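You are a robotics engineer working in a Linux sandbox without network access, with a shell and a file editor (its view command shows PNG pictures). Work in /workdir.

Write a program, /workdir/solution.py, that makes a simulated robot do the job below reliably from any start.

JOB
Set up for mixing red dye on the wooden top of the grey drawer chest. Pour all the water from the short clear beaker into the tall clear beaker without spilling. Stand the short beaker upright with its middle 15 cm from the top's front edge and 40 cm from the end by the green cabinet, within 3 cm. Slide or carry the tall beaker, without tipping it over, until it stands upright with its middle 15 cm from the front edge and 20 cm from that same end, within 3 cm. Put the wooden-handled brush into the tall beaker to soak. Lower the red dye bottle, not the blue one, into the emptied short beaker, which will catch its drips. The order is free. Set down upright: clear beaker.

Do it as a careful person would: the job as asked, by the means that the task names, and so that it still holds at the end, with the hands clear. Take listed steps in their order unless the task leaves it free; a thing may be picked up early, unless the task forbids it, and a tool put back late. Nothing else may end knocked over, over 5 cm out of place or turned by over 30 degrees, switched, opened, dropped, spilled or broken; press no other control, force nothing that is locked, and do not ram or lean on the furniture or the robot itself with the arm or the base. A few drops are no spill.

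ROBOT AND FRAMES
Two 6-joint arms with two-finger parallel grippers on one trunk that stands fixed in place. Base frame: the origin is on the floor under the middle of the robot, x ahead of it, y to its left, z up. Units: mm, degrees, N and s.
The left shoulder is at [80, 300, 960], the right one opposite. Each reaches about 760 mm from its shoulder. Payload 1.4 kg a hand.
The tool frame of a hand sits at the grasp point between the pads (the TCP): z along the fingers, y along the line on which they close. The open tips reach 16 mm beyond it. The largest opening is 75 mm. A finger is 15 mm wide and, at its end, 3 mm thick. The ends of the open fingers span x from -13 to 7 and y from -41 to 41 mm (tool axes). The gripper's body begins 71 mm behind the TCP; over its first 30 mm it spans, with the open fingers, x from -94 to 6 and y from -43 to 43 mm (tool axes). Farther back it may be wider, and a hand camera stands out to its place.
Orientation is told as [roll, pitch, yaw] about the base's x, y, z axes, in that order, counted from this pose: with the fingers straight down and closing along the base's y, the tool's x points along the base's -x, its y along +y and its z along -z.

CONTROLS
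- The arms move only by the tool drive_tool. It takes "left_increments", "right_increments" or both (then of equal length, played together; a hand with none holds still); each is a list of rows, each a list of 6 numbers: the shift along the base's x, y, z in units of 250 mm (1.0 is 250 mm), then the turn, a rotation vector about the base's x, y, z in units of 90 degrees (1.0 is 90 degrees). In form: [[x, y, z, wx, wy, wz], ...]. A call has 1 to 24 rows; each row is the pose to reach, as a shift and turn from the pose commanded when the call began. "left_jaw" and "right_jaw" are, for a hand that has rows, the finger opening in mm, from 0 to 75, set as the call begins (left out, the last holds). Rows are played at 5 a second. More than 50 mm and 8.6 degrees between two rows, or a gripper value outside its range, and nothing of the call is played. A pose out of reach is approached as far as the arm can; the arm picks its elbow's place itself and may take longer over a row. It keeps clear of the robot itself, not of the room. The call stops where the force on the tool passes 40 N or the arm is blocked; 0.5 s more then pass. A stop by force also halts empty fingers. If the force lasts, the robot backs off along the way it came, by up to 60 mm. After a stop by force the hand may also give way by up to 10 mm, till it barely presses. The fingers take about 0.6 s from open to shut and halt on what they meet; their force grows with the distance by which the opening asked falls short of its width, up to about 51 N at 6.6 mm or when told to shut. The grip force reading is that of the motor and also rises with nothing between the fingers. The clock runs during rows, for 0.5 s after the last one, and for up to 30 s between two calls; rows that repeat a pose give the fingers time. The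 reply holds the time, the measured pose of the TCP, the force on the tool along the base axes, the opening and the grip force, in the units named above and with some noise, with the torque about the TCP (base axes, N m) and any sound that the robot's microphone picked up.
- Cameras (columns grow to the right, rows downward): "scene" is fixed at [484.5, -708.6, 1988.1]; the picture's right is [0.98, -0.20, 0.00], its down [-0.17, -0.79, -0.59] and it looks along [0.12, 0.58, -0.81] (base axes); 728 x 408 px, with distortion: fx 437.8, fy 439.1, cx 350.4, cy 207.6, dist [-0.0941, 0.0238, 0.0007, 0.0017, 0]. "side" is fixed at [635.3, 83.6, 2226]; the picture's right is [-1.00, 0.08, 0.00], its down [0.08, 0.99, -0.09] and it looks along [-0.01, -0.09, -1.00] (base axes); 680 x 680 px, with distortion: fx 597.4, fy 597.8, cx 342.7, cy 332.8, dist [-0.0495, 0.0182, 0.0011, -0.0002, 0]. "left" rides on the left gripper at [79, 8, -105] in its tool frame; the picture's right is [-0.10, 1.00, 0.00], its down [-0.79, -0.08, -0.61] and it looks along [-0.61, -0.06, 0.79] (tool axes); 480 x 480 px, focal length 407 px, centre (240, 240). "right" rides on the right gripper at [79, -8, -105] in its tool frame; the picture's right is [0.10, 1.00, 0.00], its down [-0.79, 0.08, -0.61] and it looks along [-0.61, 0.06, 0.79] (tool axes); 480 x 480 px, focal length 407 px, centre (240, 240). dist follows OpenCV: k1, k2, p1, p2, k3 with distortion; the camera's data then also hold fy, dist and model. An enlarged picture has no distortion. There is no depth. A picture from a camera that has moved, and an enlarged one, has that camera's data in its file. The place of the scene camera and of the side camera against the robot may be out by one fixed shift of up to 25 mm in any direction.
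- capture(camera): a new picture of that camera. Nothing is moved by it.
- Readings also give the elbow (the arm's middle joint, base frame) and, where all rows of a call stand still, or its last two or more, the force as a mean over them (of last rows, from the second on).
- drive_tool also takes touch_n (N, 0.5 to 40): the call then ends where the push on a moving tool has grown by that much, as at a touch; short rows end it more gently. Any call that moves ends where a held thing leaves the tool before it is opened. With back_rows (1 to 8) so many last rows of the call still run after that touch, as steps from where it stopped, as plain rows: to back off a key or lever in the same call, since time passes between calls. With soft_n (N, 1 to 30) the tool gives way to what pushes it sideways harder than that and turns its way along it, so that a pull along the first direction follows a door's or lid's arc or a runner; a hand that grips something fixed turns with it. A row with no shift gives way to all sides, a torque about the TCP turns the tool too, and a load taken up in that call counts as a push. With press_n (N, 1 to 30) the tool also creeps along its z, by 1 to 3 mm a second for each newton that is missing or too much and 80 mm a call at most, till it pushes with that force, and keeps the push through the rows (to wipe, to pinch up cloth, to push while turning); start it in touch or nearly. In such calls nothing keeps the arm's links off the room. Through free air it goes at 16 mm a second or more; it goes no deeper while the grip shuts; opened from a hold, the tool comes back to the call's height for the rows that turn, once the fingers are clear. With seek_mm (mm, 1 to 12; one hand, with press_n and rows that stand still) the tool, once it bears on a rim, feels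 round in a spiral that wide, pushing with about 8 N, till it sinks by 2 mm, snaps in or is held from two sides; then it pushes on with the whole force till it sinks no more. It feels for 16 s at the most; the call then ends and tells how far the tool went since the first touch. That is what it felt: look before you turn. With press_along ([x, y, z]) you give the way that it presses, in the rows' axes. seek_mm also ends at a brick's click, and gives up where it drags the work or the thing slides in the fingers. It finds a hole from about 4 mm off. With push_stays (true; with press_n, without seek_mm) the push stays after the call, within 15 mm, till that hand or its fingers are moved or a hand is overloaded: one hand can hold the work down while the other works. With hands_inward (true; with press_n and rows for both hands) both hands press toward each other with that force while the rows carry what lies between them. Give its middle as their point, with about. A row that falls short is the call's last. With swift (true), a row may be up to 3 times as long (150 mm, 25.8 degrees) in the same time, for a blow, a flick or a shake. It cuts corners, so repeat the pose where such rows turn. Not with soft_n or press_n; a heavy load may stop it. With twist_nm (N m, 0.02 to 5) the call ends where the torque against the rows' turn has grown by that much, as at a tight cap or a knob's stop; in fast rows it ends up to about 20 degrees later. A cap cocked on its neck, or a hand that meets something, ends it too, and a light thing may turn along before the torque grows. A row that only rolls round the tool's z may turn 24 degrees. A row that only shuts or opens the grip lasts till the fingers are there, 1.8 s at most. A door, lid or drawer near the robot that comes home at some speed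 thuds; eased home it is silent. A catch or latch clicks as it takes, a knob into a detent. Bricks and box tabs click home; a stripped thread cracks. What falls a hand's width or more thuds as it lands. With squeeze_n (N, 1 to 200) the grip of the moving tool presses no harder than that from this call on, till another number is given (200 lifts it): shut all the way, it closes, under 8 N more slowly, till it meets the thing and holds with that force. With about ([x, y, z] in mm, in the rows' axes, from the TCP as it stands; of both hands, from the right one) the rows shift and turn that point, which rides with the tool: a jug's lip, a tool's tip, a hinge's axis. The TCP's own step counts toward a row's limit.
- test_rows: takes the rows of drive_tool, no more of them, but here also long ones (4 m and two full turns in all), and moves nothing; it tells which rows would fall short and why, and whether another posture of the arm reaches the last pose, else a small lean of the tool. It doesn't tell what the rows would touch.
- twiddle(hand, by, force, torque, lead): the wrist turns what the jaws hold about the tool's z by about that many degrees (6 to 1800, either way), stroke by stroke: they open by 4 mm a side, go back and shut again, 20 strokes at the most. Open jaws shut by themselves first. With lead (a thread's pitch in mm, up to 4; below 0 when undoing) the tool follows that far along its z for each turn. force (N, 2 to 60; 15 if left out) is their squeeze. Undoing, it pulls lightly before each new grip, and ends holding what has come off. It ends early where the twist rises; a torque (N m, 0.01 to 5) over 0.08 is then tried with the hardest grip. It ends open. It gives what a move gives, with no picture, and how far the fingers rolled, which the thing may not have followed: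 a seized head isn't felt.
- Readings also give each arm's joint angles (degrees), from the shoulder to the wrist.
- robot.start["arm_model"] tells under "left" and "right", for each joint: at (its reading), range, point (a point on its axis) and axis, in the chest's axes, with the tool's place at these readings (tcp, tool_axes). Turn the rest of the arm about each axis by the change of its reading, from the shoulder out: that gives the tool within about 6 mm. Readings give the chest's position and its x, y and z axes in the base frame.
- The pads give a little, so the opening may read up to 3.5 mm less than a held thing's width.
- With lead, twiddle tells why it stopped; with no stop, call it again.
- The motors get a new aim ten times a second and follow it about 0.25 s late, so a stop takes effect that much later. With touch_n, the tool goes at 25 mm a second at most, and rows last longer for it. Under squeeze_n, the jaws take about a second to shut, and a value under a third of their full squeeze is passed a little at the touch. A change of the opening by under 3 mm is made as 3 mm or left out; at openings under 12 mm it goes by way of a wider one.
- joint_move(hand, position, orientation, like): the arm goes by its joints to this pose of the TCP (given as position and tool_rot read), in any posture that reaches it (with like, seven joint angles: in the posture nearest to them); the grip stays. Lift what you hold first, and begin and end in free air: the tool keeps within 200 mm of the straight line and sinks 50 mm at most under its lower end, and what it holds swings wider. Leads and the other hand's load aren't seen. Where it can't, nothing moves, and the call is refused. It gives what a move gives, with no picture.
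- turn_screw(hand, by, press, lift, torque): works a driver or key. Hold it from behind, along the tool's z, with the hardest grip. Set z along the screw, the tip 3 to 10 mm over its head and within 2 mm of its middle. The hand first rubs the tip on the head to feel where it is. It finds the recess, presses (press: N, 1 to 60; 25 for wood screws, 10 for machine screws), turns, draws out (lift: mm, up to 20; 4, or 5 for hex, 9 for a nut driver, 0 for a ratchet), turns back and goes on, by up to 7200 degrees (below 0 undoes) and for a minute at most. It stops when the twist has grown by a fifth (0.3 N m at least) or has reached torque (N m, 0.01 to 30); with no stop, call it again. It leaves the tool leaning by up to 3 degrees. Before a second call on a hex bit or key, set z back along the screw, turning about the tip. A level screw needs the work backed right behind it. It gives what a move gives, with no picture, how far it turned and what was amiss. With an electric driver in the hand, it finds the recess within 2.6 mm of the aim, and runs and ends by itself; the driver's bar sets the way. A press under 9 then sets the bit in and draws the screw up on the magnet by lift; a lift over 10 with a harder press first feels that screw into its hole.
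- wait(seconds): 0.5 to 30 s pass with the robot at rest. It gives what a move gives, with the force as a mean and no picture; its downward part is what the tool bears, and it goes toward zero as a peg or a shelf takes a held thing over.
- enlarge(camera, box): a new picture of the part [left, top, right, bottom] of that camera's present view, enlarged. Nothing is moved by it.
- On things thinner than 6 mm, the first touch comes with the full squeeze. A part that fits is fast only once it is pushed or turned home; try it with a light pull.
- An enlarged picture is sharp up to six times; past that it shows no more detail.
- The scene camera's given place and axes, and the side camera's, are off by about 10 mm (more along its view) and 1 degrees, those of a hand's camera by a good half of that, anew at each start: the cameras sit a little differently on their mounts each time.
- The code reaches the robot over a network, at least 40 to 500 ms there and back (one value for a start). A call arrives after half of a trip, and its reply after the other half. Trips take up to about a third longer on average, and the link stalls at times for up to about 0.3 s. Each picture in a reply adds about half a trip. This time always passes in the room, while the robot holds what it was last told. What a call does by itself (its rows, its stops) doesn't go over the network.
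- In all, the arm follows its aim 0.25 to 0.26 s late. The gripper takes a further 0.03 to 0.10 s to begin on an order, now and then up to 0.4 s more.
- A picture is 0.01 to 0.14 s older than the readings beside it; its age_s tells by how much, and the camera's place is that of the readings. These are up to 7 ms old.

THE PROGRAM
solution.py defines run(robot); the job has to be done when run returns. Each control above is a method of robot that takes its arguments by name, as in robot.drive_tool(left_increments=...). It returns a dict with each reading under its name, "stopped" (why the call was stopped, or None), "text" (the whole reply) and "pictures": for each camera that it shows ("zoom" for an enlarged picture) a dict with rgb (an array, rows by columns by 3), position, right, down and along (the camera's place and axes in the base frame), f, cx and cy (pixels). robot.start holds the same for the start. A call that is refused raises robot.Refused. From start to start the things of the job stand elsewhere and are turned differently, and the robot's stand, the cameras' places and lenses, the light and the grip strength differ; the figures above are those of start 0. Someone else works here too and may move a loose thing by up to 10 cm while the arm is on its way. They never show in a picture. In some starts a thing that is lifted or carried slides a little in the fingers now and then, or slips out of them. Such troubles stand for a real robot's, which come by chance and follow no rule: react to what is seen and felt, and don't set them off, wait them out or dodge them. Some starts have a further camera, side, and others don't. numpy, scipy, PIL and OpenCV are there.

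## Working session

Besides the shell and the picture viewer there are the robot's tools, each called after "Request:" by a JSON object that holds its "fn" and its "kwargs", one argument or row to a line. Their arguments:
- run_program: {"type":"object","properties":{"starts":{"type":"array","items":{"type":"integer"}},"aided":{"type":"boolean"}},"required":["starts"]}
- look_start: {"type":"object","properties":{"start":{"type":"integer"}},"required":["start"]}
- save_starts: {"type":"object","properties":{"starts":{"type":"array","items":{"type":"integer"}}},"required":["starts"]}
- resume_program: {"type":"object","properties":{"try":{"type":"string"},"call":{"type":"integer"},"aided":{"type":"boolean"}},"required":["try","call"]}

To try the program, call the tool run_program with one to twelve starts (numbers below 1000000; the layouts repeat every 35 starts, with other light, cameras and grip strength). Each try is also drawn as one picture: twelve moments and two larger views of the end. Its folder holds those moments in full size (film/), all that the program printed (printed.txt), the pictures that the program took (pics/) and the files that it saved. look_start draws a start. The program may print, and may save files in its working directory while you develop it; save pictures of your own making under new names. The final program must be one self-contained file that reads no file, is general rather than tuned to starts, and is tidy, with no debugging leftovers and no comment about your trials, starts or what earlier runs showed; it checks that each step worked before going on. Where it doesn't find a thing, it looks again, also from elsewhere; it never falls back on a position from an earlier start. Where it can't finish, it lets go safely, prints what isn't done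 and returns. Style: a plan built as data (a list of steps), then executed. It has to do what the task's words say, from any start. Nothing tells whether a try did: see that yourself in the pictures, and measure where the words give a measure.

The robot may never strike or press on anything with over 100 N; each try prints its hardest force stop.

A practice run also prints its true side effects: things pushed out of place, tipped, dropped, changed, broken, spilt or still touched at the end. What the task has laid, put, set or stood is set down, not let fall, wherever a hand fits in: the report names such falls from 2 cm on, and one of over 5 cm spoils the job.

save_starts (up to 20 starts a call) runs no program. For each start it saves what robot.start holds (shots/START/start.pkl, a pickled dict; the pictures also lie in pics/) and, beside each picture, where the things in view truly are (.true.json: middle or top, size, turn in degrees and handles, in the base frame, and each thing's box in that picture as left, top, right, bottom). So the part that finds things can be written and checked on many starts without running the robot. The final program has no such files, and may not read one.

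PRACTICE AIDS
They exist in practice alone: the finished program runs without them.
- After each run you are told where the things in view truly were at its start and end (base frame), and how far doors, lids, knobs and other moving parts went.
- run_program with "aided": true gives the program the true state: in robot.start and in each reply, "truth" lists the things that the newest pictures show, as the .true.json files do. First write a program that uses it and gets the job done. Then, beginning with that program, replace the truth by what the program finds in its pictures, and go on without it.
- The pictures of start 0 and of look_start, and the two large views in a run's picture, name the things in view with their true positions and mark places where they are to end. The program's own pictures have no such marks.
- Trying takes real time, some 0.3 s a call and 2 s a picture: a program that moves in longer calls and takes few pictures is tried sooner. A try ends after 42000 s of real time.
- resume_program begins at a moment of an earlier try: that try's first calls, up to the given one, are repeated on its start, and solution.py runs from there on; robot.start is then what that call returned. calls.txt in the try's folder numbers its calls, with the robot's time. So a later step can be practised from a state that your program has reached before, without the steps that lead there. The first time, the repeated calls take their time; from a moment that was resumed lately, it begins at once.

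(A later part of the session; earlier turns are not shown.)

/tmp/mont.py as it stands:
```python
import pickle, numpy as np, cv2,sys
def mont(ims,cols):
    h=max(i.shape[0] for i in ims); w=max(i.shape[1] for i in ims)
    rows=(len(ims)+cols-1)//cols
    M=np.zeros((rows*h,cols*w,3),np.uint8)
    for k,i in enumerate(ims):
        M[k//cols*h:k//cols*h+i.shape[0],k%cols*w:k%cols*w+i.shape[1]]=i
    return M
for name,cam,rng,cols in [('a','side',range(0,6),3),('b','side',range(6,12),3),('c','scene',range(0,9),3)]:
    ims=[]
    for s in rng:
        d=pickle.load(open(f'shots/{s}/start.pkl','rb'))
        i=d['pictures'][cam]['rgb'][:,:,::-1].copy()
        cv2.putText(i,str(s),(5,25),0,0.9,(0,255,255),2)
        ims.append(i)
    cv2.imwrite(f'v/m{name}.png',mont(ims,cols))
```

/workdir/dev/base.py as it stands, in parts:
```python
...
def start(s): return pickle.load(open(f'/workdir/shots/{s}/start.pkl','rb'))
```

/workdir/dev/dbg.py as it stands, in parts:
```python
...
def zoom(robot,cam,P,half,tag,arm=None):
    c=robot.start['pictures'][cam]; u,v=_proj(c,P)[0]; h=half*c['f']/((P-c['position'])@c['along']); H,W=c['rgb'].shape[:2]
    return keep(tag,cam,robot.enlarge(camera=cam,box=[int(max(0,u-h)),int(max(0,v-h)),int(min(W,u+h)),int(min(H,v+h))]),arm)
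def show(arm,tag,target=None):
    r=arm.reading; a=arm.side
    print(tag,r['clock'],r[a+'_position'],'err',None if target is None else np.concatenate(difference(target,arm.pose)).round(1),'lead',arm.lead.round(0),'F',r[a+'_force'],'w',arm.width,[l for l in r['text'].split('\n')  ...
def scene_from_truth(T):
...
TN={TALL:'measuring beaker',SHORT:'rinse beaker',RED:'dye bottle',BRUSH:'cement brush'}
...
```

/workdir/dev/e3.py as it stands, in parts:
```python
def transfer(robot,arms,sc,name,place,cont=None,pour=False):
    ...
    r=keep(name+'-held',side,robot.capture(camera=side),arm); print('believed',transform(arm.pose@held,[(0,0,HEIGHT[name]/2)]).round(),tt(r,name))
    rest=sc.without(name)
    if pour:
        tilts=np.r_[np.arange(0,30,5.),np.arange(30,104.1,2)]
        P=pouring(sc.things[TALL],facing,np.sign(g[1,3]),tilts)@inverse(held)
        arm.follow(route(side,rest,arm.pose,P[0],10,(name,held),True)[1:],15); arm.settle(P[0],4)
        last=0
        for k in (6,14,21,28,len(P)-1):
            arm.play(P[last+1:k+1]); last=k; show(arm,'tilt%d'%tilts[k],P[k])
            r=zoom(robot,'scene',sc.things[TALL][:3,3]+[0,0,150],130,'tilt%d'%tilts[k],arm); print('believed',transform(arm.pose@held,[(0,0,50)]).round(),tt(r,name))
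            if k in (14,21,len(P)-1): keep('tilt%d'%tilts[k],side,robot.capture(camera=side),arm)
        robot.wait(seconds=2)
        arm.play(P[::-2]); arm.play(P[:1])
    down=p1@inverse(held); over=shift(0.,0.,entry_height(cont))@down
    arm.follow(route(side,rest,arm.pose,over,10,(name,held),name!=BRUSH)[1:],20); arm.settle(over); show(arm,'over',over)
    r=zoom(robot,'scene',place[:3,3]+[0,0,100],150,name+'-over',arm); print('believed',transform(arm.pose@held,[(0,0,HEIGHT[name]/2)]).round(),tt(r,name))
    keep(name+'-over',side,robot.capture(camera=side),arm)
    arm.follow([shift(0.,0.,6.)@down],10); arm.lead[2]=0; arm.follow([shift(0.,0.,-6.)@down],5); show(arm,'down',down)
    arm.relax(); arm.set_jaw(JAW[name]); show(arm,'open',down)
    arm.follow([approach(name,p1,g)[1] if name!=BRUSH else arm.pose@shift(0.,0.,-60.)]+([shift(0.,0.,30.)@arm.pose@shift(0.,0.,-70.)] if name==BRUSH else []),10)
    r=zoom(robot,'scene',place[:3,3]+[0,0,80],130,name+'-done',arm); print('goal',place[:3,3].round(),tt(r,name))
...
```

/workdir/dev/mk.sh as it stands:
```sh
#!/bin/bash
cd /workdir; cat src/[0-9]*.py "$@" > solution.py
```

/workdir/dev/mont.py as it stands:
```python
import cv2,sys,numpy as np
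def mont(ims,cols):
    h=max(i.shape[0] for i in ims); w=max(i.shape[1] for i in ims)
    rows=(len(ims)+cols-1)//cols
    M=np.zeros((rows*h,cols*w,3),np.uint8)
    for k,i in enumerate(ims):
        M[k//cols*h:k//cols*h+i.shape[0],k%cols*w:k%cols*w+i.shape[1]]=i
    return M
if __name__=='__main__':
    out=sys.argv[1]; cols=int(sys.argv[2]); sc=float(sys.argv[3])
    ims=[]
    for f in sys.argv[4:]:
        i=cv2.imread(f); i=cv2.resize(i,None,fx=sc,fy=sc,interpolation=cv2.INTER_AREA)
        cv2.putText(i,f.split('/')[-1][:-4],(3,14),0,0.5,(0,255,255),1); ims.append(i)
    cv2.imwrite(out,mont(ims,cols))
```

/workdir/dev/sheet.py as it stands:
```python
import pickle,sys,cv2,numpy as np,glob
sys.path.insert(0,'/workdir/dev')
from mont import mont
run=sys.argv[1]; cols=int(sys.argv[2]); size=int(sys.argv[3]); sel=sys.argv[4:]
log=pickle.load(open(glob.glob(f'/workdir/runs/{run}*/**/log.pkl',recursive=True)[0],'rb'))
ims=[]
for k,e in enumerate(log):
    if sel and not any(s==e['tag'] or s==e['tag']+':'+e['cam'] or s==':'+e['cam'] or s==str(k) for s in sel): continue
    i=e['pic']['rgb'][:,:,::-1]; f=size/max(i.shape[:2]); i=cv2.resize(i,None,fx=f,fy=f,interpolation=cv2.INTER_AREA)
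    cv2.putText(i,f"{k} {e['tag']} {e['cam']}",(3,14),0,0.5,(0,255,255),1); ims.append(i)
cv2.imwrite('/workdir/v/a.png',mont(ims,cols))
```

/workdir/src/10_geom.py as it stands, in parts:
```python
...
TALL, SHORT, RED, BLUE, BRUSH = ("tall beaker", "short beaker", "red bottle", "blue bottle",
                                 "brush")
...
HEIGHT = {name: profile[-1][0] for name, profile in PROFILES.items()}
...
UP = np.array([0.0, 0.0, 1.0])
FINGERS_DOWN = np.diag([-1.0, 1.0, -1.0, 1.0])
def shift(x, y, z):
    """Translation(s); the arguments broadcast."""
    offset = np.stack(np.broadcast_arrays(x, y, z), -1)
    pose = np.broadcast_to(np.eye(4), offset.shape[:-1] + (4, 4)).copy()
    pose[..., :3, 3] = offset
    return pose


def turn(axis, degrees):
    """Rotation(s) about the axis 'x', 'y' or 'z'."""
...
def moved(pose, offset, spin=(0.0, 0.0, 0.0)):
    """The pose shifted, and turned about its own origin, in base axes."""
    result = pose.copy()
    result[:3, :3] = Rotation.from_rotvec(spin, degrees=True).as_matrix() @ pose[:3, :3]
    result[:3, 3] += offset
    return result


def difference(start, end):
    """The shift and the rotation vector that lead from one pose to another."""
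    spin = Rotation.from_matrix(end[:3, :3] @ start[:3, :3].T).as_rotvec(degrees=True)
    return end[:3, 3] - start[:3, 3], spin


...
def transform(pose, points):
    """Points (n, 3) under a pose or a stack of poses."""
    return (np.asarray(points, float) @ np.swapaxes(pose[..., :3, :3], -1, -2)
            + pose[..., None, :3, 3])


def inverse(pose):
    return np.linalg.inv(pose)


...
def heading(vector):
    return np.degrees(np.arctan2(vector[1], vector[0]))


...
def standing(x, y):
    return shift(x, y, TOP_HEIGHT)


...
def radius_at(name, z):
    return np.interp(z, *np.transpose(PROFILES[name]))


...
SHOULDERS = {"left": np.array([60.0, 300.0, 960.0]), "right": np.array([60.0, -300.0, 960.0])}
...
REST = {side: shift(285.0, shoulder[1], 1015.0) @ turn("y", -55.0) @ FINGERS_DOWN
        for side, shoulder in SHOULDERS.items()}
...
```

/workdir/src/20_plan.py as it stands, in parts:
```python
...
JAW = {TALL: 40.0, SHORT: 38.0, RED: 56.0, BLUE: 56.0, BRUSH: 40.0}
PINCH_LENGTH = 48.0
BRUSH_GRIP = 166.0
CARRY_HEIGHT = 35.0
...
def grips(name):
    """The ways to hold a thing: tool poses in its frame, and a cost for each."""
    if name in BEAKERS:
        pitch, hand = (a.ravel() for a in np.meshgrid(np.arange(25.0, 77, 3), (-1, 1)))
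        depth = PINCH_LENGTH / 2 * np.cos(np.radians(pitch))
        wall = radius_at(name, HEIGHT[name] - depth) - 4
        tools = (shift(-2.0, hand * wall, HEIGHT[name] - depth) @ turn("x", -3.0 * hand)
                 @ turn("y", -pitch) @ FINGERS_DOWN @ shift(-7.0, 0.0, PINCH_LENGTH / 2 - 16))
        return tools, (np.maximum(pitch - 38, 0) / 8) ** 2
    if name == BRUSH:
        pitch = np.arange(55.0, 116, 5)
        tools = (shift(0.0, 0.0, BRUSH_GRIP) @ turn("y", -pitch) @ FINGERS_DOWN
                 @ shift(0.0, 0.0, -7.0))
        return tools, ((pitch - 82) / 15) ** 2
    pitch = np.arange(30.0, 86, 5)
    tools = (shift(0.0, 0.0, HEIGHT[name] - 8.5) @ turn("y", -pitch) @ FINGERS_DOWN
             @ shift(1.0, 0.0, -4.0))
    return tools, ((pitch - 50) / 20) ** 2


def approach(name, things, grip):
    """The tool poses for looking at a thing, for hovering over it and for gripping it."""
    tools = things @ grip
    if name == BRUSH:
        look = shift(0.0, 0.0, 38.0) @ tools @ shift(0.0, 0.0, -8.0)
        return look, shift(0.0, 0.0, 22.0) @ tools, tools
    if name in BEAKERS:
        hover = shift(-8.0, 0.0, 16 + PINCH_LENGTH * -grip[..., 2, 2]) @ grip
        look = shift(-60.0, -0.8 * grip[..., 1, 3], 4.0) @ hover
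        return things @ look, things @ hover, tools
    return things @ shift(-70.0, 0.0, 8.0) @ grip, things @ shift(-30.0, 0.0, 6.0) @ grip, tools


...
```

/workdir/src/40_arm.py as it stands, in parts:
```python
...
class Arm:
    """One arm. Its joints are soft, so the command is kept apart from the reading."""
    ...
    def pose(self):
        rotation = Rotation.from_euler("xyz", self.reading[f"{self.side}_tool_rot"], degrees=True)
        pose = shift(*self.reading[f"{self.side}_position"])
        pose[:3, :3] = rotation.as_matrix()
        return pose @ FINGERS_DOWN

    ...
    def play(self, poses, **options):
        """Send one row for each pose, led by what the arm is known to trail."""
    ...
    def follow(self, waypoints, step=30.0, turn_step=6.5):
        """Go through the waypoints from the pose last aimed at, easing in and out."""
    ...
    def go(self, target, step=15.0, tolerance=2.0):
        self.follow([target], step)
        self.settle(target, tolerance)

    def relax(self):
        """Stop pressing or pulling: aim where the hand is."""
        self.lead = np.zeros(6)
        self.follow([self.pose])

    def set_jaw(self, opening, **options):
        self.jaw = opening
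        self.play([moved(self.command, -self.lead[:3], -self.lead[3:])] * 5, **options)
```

```bash
cd /workdir; head -24 runs/006_start0/printed.txt | cut -c1-170; python3 dev/sheet.py 006 5 380
```

```text
===== tall beaker left 16.77933277356724 70.02857703238767
look 11.5 [567.5, 0.3, 1104.9] err [-1.6  0.7  2.9 -0.4 -0.5  0.3] lead [0. 0. 0. 0. 0. 0.] F [-6.0, 2.5, -4.2] w 40.0 []
grip 22.2 [597.6, -70.9, 1063.5] err [-0.   1.3 -2.1  0.4  0.5  0.1] lead [-5.  2. -7.  1.  2.  0.] F [4.9, -2.5, 1.1] w 40.0 []
shut 24.5 [597.0, -71.6, 1068.7] err [-0.6  0.6  3.1  0.2 -0.3  0.3] lead [-5.  2. -7.  1.  2.  0.] F [0.3, 0.3, 1.3] w 8.9 []
lift 26.7 [591.9, -67.0, 1094.2] err [-5.7  5.2 -6.4  1.2  2.2  0.1] lead [-5.  2. -7.  1.  2.  0.] F [-11.0, 7.8, -6.8] w 4.7 []
lift 28.9 [598.1, -73.1, 1096.9] err [ 0.5 -0.9 -3.7  0.1  0.5  0.1] lead [ 2. -3.  7. -1. -2. -0.] F [0.0, 0.9, -0.7] w 4.2 []
believed [[ 621.  -34. 1023.]] [([650.0, -42.0, 1015.0], 12, [928.0, 1103.0])]
over 36.5 [448.8, 244.2, 1104.6] err [ 0.8 -1.   0.9 -0.3 -0.2  0.2] lead [ 1.  2.  8. -0. -2.  0.] F [2.7, -1.0, 0.8] w 4.2 []
believed [[ 442.  290. 1031.]] [([469.0, 295.0, 1026.0], 12, [937.0, 1114.0])]
down 41.3 [452.8, 245.4, 1080.9] err [ 4.8  0.2 12.2 -0.7 -4.6  0.1] lead [ 1.  2.  0. -0. -2.  0.] F [0.5, -0.1, 4.1] w 4.2 []
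open 44.5 [453.7, 244.1, 1082.3] err [ 5.7 -1.1 13.6 -0.8 -5.1 -0.1] lead [0. 0. 0. 0. 0. 0.] F [0.3, 0.0, -0.4] w 40.2 []
goal [441. 291. 920.] [([496.0, 280.0, 995.0], 0, [920.0, 1070.0])]
===== short beaker left 5.753936769097871 52.06132238499075
look 51.4 [523.6, 182.2, 1057.4] err [-1.5 -1.   2.1 -0.1 -0.6 -0. ] lead [0. 0. 0. 0. 0. 0.] F [-2.3, 0.2, -0.9] w 37.2 []
grip 61.2 [598.0, 193.1, 1006.1] err [-0.   0.2  0.3 -0.1 -0.1  0. ] lead [-1.  0.  9. -0. -1. -0.] F [-0.5, 0.5, -0.8] w 37.2 []
shut 63.1 [598.4, 192.2, 1006.8] err [ 0.4 -0.7  1.  -0.3 -0.2 -0.1] lead [-1.  0.  9. -0. -1. -0.] F [2.2, -1.5, -0.6] w 10.4 []
lift 65.3 [594.1, 193.4, 1041.6] err [-3.9  0.5  0.8 -0.4  0.4 -0.2] lead [-1.  0.  9. -0. -1. -0.] F [-1.0, 0.0, -3.3] w 10.4 []
lift 66.4 [597.9, 190.8, 1040.0] err [-0.1 -2.1 -0.8 -0.4  0.3 -0.3] lead [ 3. -0.  8.  0. -1.  0.] F [-6.5, 3.3, -6.1] w 10.4 []
believed [[ 572.  218. 1003.]] [([575.0, 219.0, 1006.0], 4, [952.0, 1059.0])]
tilt30 74.8 [502.7, 176.2, 1155.0] err [-1.9  2.5 -5.5  1.4  1.3  0.5] lead [ 0.  2. 16. -0. -3.  1.] F [1.3, -0.1, -3.0] w 10.4 []
believed [[ 493.  190. 1106.]] [([496.0, 191.0, 1102.0], 26, [1034.0, 1171.0])]
tilt46 77.3 [504.5, 200.1, 1167.2] err [-0.1  4.1 -4.4  1.   1.1  0.9] lead [ 0.  2. 16. -0. -3.  1.] F [4.1, -1.4, 1.7] w 10.4 []
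believed [[ 495.  199. 1116.]] [([500.0, 200.0, 1112.0], 43, [1038.0, 1186.0])]
tilt60 80.0 [506.8, 216.3, 1169.3] err [ 2.2  3.7 -4.8  0.7  1.   1.3] lead [ 0.  2. 16. -0. -3.  1.] F [4.3, -0.8, -0.4] w 10.4 []
```

View /workdir/v/a.png

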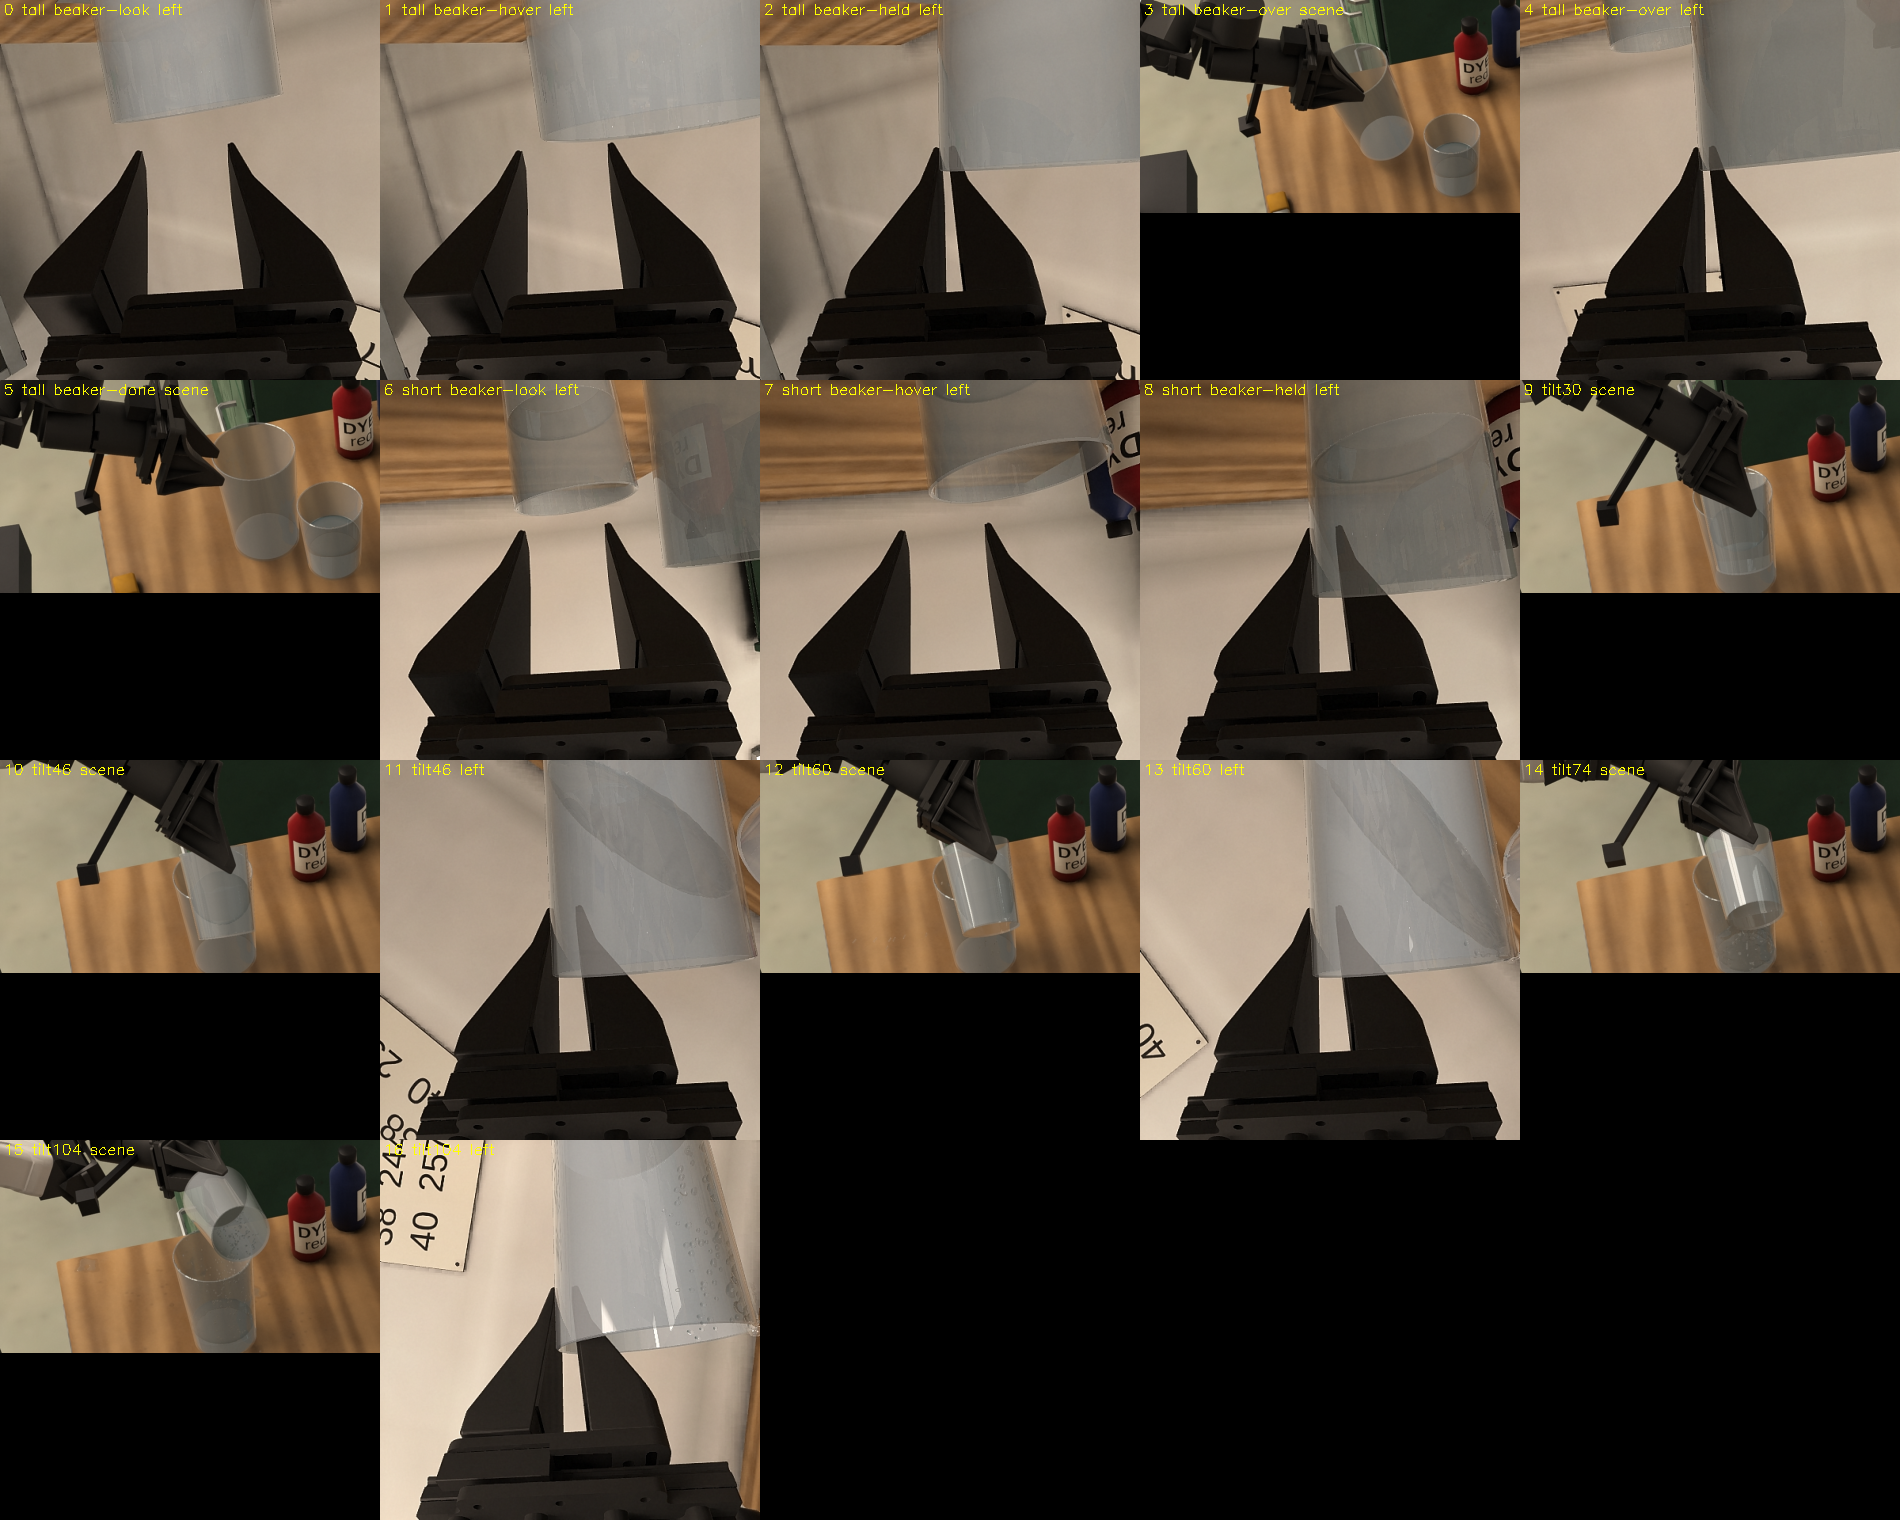

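```bash
cd /workdir; cat > dev/e4.py <<'E'
def tr(r,name): return [t for t in r['truth'] if t['name']==TN[name]][0]
def pinch(name,pitch,L,hand,back=2.0):
    depth = L / 2 * np.cos(np.radians(pitch)); wall = radius_at(name, HEIGHT[name] - depth) - 3
    return shift(-back, hand * wall, HEIGHT[name] - depth) @ turn("x", -3.0 * hand) @ turn("y", -pitch) @ FINGERS_DOWN @ shift(-7.0, 0.0, L / 2 - 16)
def run(robot):
    arms={s:Arm(robot,s) for s in SHOULDERS}; sc=scene_from_truth(robot.start['truth'])
    for s,a in arms.items(): a.follow([moved(a.pose,UP*max(0,1020-a.pose[2,3])),REST[s]])
    arm=arms['left']; r=robot.start
    for name,pitch,L,sq in TESTS:
        home=sc.things[name]; t=tr(r,name)
        if t['tilt']>10: print('tipped'); return
        P=standing(*t['centre'][:2]); yaw=heading(P[:3,3]-SHOULDERS['left']); P=P@turn('z',yaw); home=home@turn('z',yaw)
        g=pinch(name,pitch,L,-1 if name==TALL else 1); grip=P@g; hover=shift(0.,0.,45.)@grip
        try:
            arm.jaw=38; arm.follow([moved(hover,UP*max(0,1100-hover[2,3])),hover]); arm.go(grip,8); z0=arm.pose[2,3]
            arm.set_jaw(0,squeeze_n=sq); arm.set_jaw(0); w=[arm.width]; held=inverse(arm.pose)@P; dz=arm.pose[2,3]-z0
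            def state():
                nonlocal r
                r=robot.wait(seconds=1); arm.reading=r; t=tr(r,name); w.append(arm.width)
                e=np.array(t['centre'])-transform(arm.pose@held,[(0,0,HEIGHT[name]/2)])[0]
                return '%s t%d'%((P[:3,:3].T@e).round().astype(int),t['tilt'])
            s=[state()]; arm.lead[2]+=6
            up=shift(0.,0.,30.)@grip; arm.follow([up],8); s.append(state())
            arm.follow([moved(up,P[:3,:3]@[-50,0,0]),up,moved(up,P[:3,:3]@[-30,30,10]),up],25); s.append(state())
            print(name,'pitch',pitch,'L',L,'sq',sq,'dz %.1f'%dz,'w',w,'f',r['left_grasp_force'],s,'sag %.0f'%(arm.lead[2]-arm.pose[2,3]+up[2,3]))
            arm.lead[2]=0; arm.follow([shift(0.,0.,-3.)@home@g],6); arm.relax(); arm.set_jaw(38); arm.follow([moved(arm.pose,UP*50)],12); r=robot.wait(seconds=1)
        except Setback as e: print(name,pitch,L,e); arm.set_jaw(38); arm.follow([moved(arm.pose,UP*50-P[:3,0]*30)],12); r=robot.wait(seconds=1)
TESTS=[(TALL,p,L,sq) for p,L,sq in [(42,48,200),(50,48,200),(50,36,200),(60,48,200),(60,36,200),(60,26,200),(70,48,200),(70,36,200),(70,26,200),(70,48,15),(70,36,15),(60,36,15),(76,36,200),(76,36,20)]]+[(SHORT,p,L,sq) for p,L,sq in [(35,48,200),(45,48,200),(55,48,200),(55,36,200),(55,28,200),(65,36,200),(65,26,200),(55,36,20)]]
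E
dev/mk.sh dev/dbg.py dev/e4.py
```

```text
(no output)
```

Request:
{"fn": "run_program", "kwargs": {
  "starts": [15],
  "aided": true
}}

```text
start 15: the program ran to its end; ended at 634 s after 350 calls; force stops 0; side effects: none; picture: runs/007_start15/film.png
truly, at the start (base frame, mm): rinse beaker middle [532.0, 197.0, 970.0], turned 28.0 degrees; measuring beaker middle [479.0, 37.0, 995.0], turned -87.0 degrees; pattern chest top top [626.0, 105.0, 920.0], turned -92.0 degrees; cement brush middle [370.0, 211.0, 928.0], turned -89.0 degrees; dye bottle middle [743.0, 286.0, 985.0], turned 84.0 degrees; counter pattern middle [463.0, -287.0, 921.0], turned -92.0 degrees; pattern chest size thirty-five drawer middle [518.0, 109.0, 799.0], slid to 0.0 (shut 0.0, open 437.0); pattern chest size thirty-six drawer middle [518.0, 109.0, 692.0], slid to 0.0 (shut 0.0, open 437.0)
truly, at the end (base frame, mm): rinse beaker middle [532.0, 203.0, 970.0], turned 44.0 degrees; measuring beaker middle [483.0, 36.0, 995.0], turned -82.0 degrees; pattern chest top top [626.0, 105.0, 920.0], turned -92.0 degrees; cement brush middle [370.0, 211.0, 928.0], turned -89.0 degrees; dye bottle middle [743.0, 286.0, 985.0], turned 84.0 degrees; counter pattern middle [463.0, -287.0, 921.0], turned -92.0 degrees; pattern chest size thirty-five drawer middle [518.0, 109.0, 799.0], slid to 0.0 (shut 0.0, open 437.0); dye bottle middle [749.0, 442.0, 985.0], turned 88.0 degrees; pattern chest size thirty-six drawer middle [518.0, 109.0, 692.0], slid to 0.0 (shut 0.0, open 437.0); felt piece middle [766.0, -99.0, 921.0], its own corners [[870.0, -198.0, 921.0], [866.0, 0.0, 921.0], [668.0, -4.0, 921.0], [672.0, -201.0, 921.0]], 100% lying open
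truly, parts that move: pattern chest size thirty-five drawer slides from 0 (shut) to 437 (open) mm: 0 at the start, 0 to 0 on the way, 0 at the end; pattern chest size thirty-six drawer slides from 0 (shut) to 437 (open) mm: 0 at the start, 0 to 0 on the way, 0 at the end; pattern chest size thirty-seven drawer slides from 0 (shut) to 437 (open) mm: 0 at the start, 0 to 0 on the way, 0 at the end
 1.9 w [6.5, 6.5, 6.2, 5.5] f 58.8 ['[-1  4  1] t2', '[-1  4  1] t2', '[2 4 2] t4'] sag 4
tall beaker pitch 60 L 48 sq 200 dz 1.5 w [11.5, 11.5, 6.5, 6.5] f 58.9 ['[-2  2  2] t2', '[17  5  2] t14', '[18  6  3] t14'] sag 6
tall beaker pitch 60 L 36 sq 200 dz 3.6 w [8.2, 8.2, 7.7, 7.7] f 58.6 ['[-3  1  2] t3', '[1 2 2] t5', '[0 1 2] t5'] sag 6
tall beaker pitch 60 L 26 sq 200 dz 3.0 w [7.0, 7.0, 6.7, 6.7] f 58.9 ['[-4  4  2] t2', '[-3  2  1] t2', '[-3  2  1] t3'] sag 5
tall beaker pitch 70 L 48 sq 200 dz 2.9 w [12.5, 12.5, 6.5, 6.5] f 59.0 ['[2 1 2] t3', '[21  3  0] t8', '[20  3  0] t7'] sag 10
tall beaker pitch 70 L 36 sq 200 dz 5.3 w [8.9, 8.9, 8.6, 8.6] f 58.7 ['[2 2 3] t4', '[2 1 2] t1', '[3 1 3] t1'] sag 9
tall beaker pitch 70 L 26 sq 200 dz 1.8 w [7.0, 7.0, 7.0, 7.0] f 59.2 ['[-5  3  1] t1', '[-6  0  0] t0', '[-6  1  1] t1'] sag 11
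tall beaker pitch 70 L 48 sq 15 dz 0.4 w [14.4, 14.4, 14.4, 14.4] f 14.7 ['[-6  0  0] t1', '[-5 -2  0] t4', '[-6  0 -1] t4'] sag 8
tall beaker pitch 70 L 36 sq 15 dz 1.3 w [11.5, 11.5, 10.3, 10.3] f 12.4 ['[-6  2  0] t0', '[-1  0 -2] t2', '[-1  0 -2] t2'] sag 11
tall beaker pitch 60 L 36 sq 15 dz 0.3 w [9.1, 9.1, 8.4, 8.4] f 11.9 ['[-5  2  0] t0', '[ 0  0 -2] t3', '[ 0  1 -2] t3'] sag 7
tall beaker pitch 76 L 36 sq 200 dz 4.7 w [8.2, 8.2, 7.9, 7.9] f 58.8 ['[4 3 3] t4', '[5 2 1] t1', '[5 2 1] t2'] sag 11
tall beaker pitch 76 L 36 sq 20 dz 0.5 w [12.7, 12.7, 7.2, 7.2] f 31.1 ['[-6  1  1] t1', '[ 6  1 -3] t0', '[ 6  0 -3] t1'] sag 11
short beaker pitch 35 L 48 sq 200 dz 0.6 w [6.2, 6.2, 6.2, 6.2] f 58.9 ['[5 0 3] t6', '[4 0 4] t5', '[5 3 3] t5'] sag 9
short beaker pitch 45 L 48 sq 200 dz 1.0 w [8.4, 8.4, 8.2, 8.2] f 58.8 ['[2 3 2] t3', '[3 3 2] t3', '[2 5 2] t3'] sag 15
short beaker pitch 55 L 48 sq 200 dz 2.8 w [10.8, 10.8, 10.8, 10.8] f 59.0 ['[5 2 3] t6', '[4 2 2] t4', '[4 3 3] t4'] sag 20
short beaker pitch 55 L 36 sq 200 dz 0.3 w [9.6, 9.6, 9.6, 9.6] f 59.3 ['[-1  2  3] t4', '[-1  1  2] t5', '[-1  4  2] t5'] sag 18
short beaker pitch 55 L 28 sq 200 dz 0.6 w [7.4, 7.4, 7.4, 7.4] f 59.0 ['[-1  1  2] t3', '[-1  1  2] t4', '[-2  2  2] t4'] sag 18
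short beaker pitch 65 L 36 sq 200 dz 1.6 w [10.3, 10.3, 9.6, 9.6] f 59.3 ['[-2  1  3] t4', '[1 1 1] t4', '[0 3 1] t4'] sag 21
short beaker pitch 65 L 26 sq 200 dz 1.4 w [7.4, 7.4, 7.4, 7.4] f 59.0 ['[-3 -1  2] t3', '[-3 -1  1] t4', '[-3  2  1] t4'] sag 22
short beaker pitch 55 L 36 sq 20 dz -0.1 w [8.6, 8.6, 8.6, 8.6] f 35.0 ['[-1  3  1] t2', '[-1  2  1] t4', '[-1  3  1] t4'] sag 20
```

```bash
cd /workdir; python3 - <<'E'
import re
f='src/20_plan.py'; s=open(f).read()
s=s.replace("PINCH_LENGTH = 48.0\n","")
s=s.replace('''        depth = PINCH_LENGTH / 2 * np.cos(np.radians(pitch))
        wall = radius_at(name, HEIGHT[name] - depth) - 4
        tools = (shift(-2.0, hand * wall, HEIGHT[name] - depth) @ turn("x", -3.0 * hand)
                 @ turn("y", -pitch) @ FINGERS_DOWN @ shift(-7.0, 0.0, PINCH_LENGTH / 2 - 16))
''','''        # A long, level finger would wedge the curved wall out of the pinch.
        length = np.interp(pitch, (30, 45, 60), (46, 39, 33))
        depth = length / 2 * np.cos(np.radians(pitch))
        wall = radius_at(name, HEIGHT[name] - depth) - 3
        tools = (shift(0.0, hand * wall, HEIGHT[name] - depth) @ turn("x", -3.0 * hand)
                 @ turn("y", -pitch) @ FINGERS_DOWN @ shift(-7.0, 0.0, length / 2 - 16))
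''')
s=s.replace("16 + PINCH_LENGTH * -grip[..., 2, 2]","12 - 44 * grip[..., 2, 2]")
open(f,'w').write(s)
f='dev/e3.py'; s=open(f).read()
s=s.replace("arm.play(P[::-2]); arm.play(P[:1])","arm.follow(P[::-4]); arm.follow(P[:1])")
s=s.replace("show(arm,'tilt%d'%tilts[k],P[k])","show(arm,'tilt%d'%tilts[k],P[k]); arm.lead+=0.7*np.concatenate(difference(arm.pose,P[k]))")
s=s.replace("r=zoom(robot,'scene',sc.things[TALL][:3,3]+[0,0,150],130,'tilt%d'%tilts[k],arm); print","r=arm.reading; print")
s=s.replace("if k in (14,21,len(P)-1): keep","if k in (len(P)-1,): keep")
open(f,'w').write(s)
E
dev/mk.sh dev/dbg.py dev/e3.py
```

```text
(no output)
```

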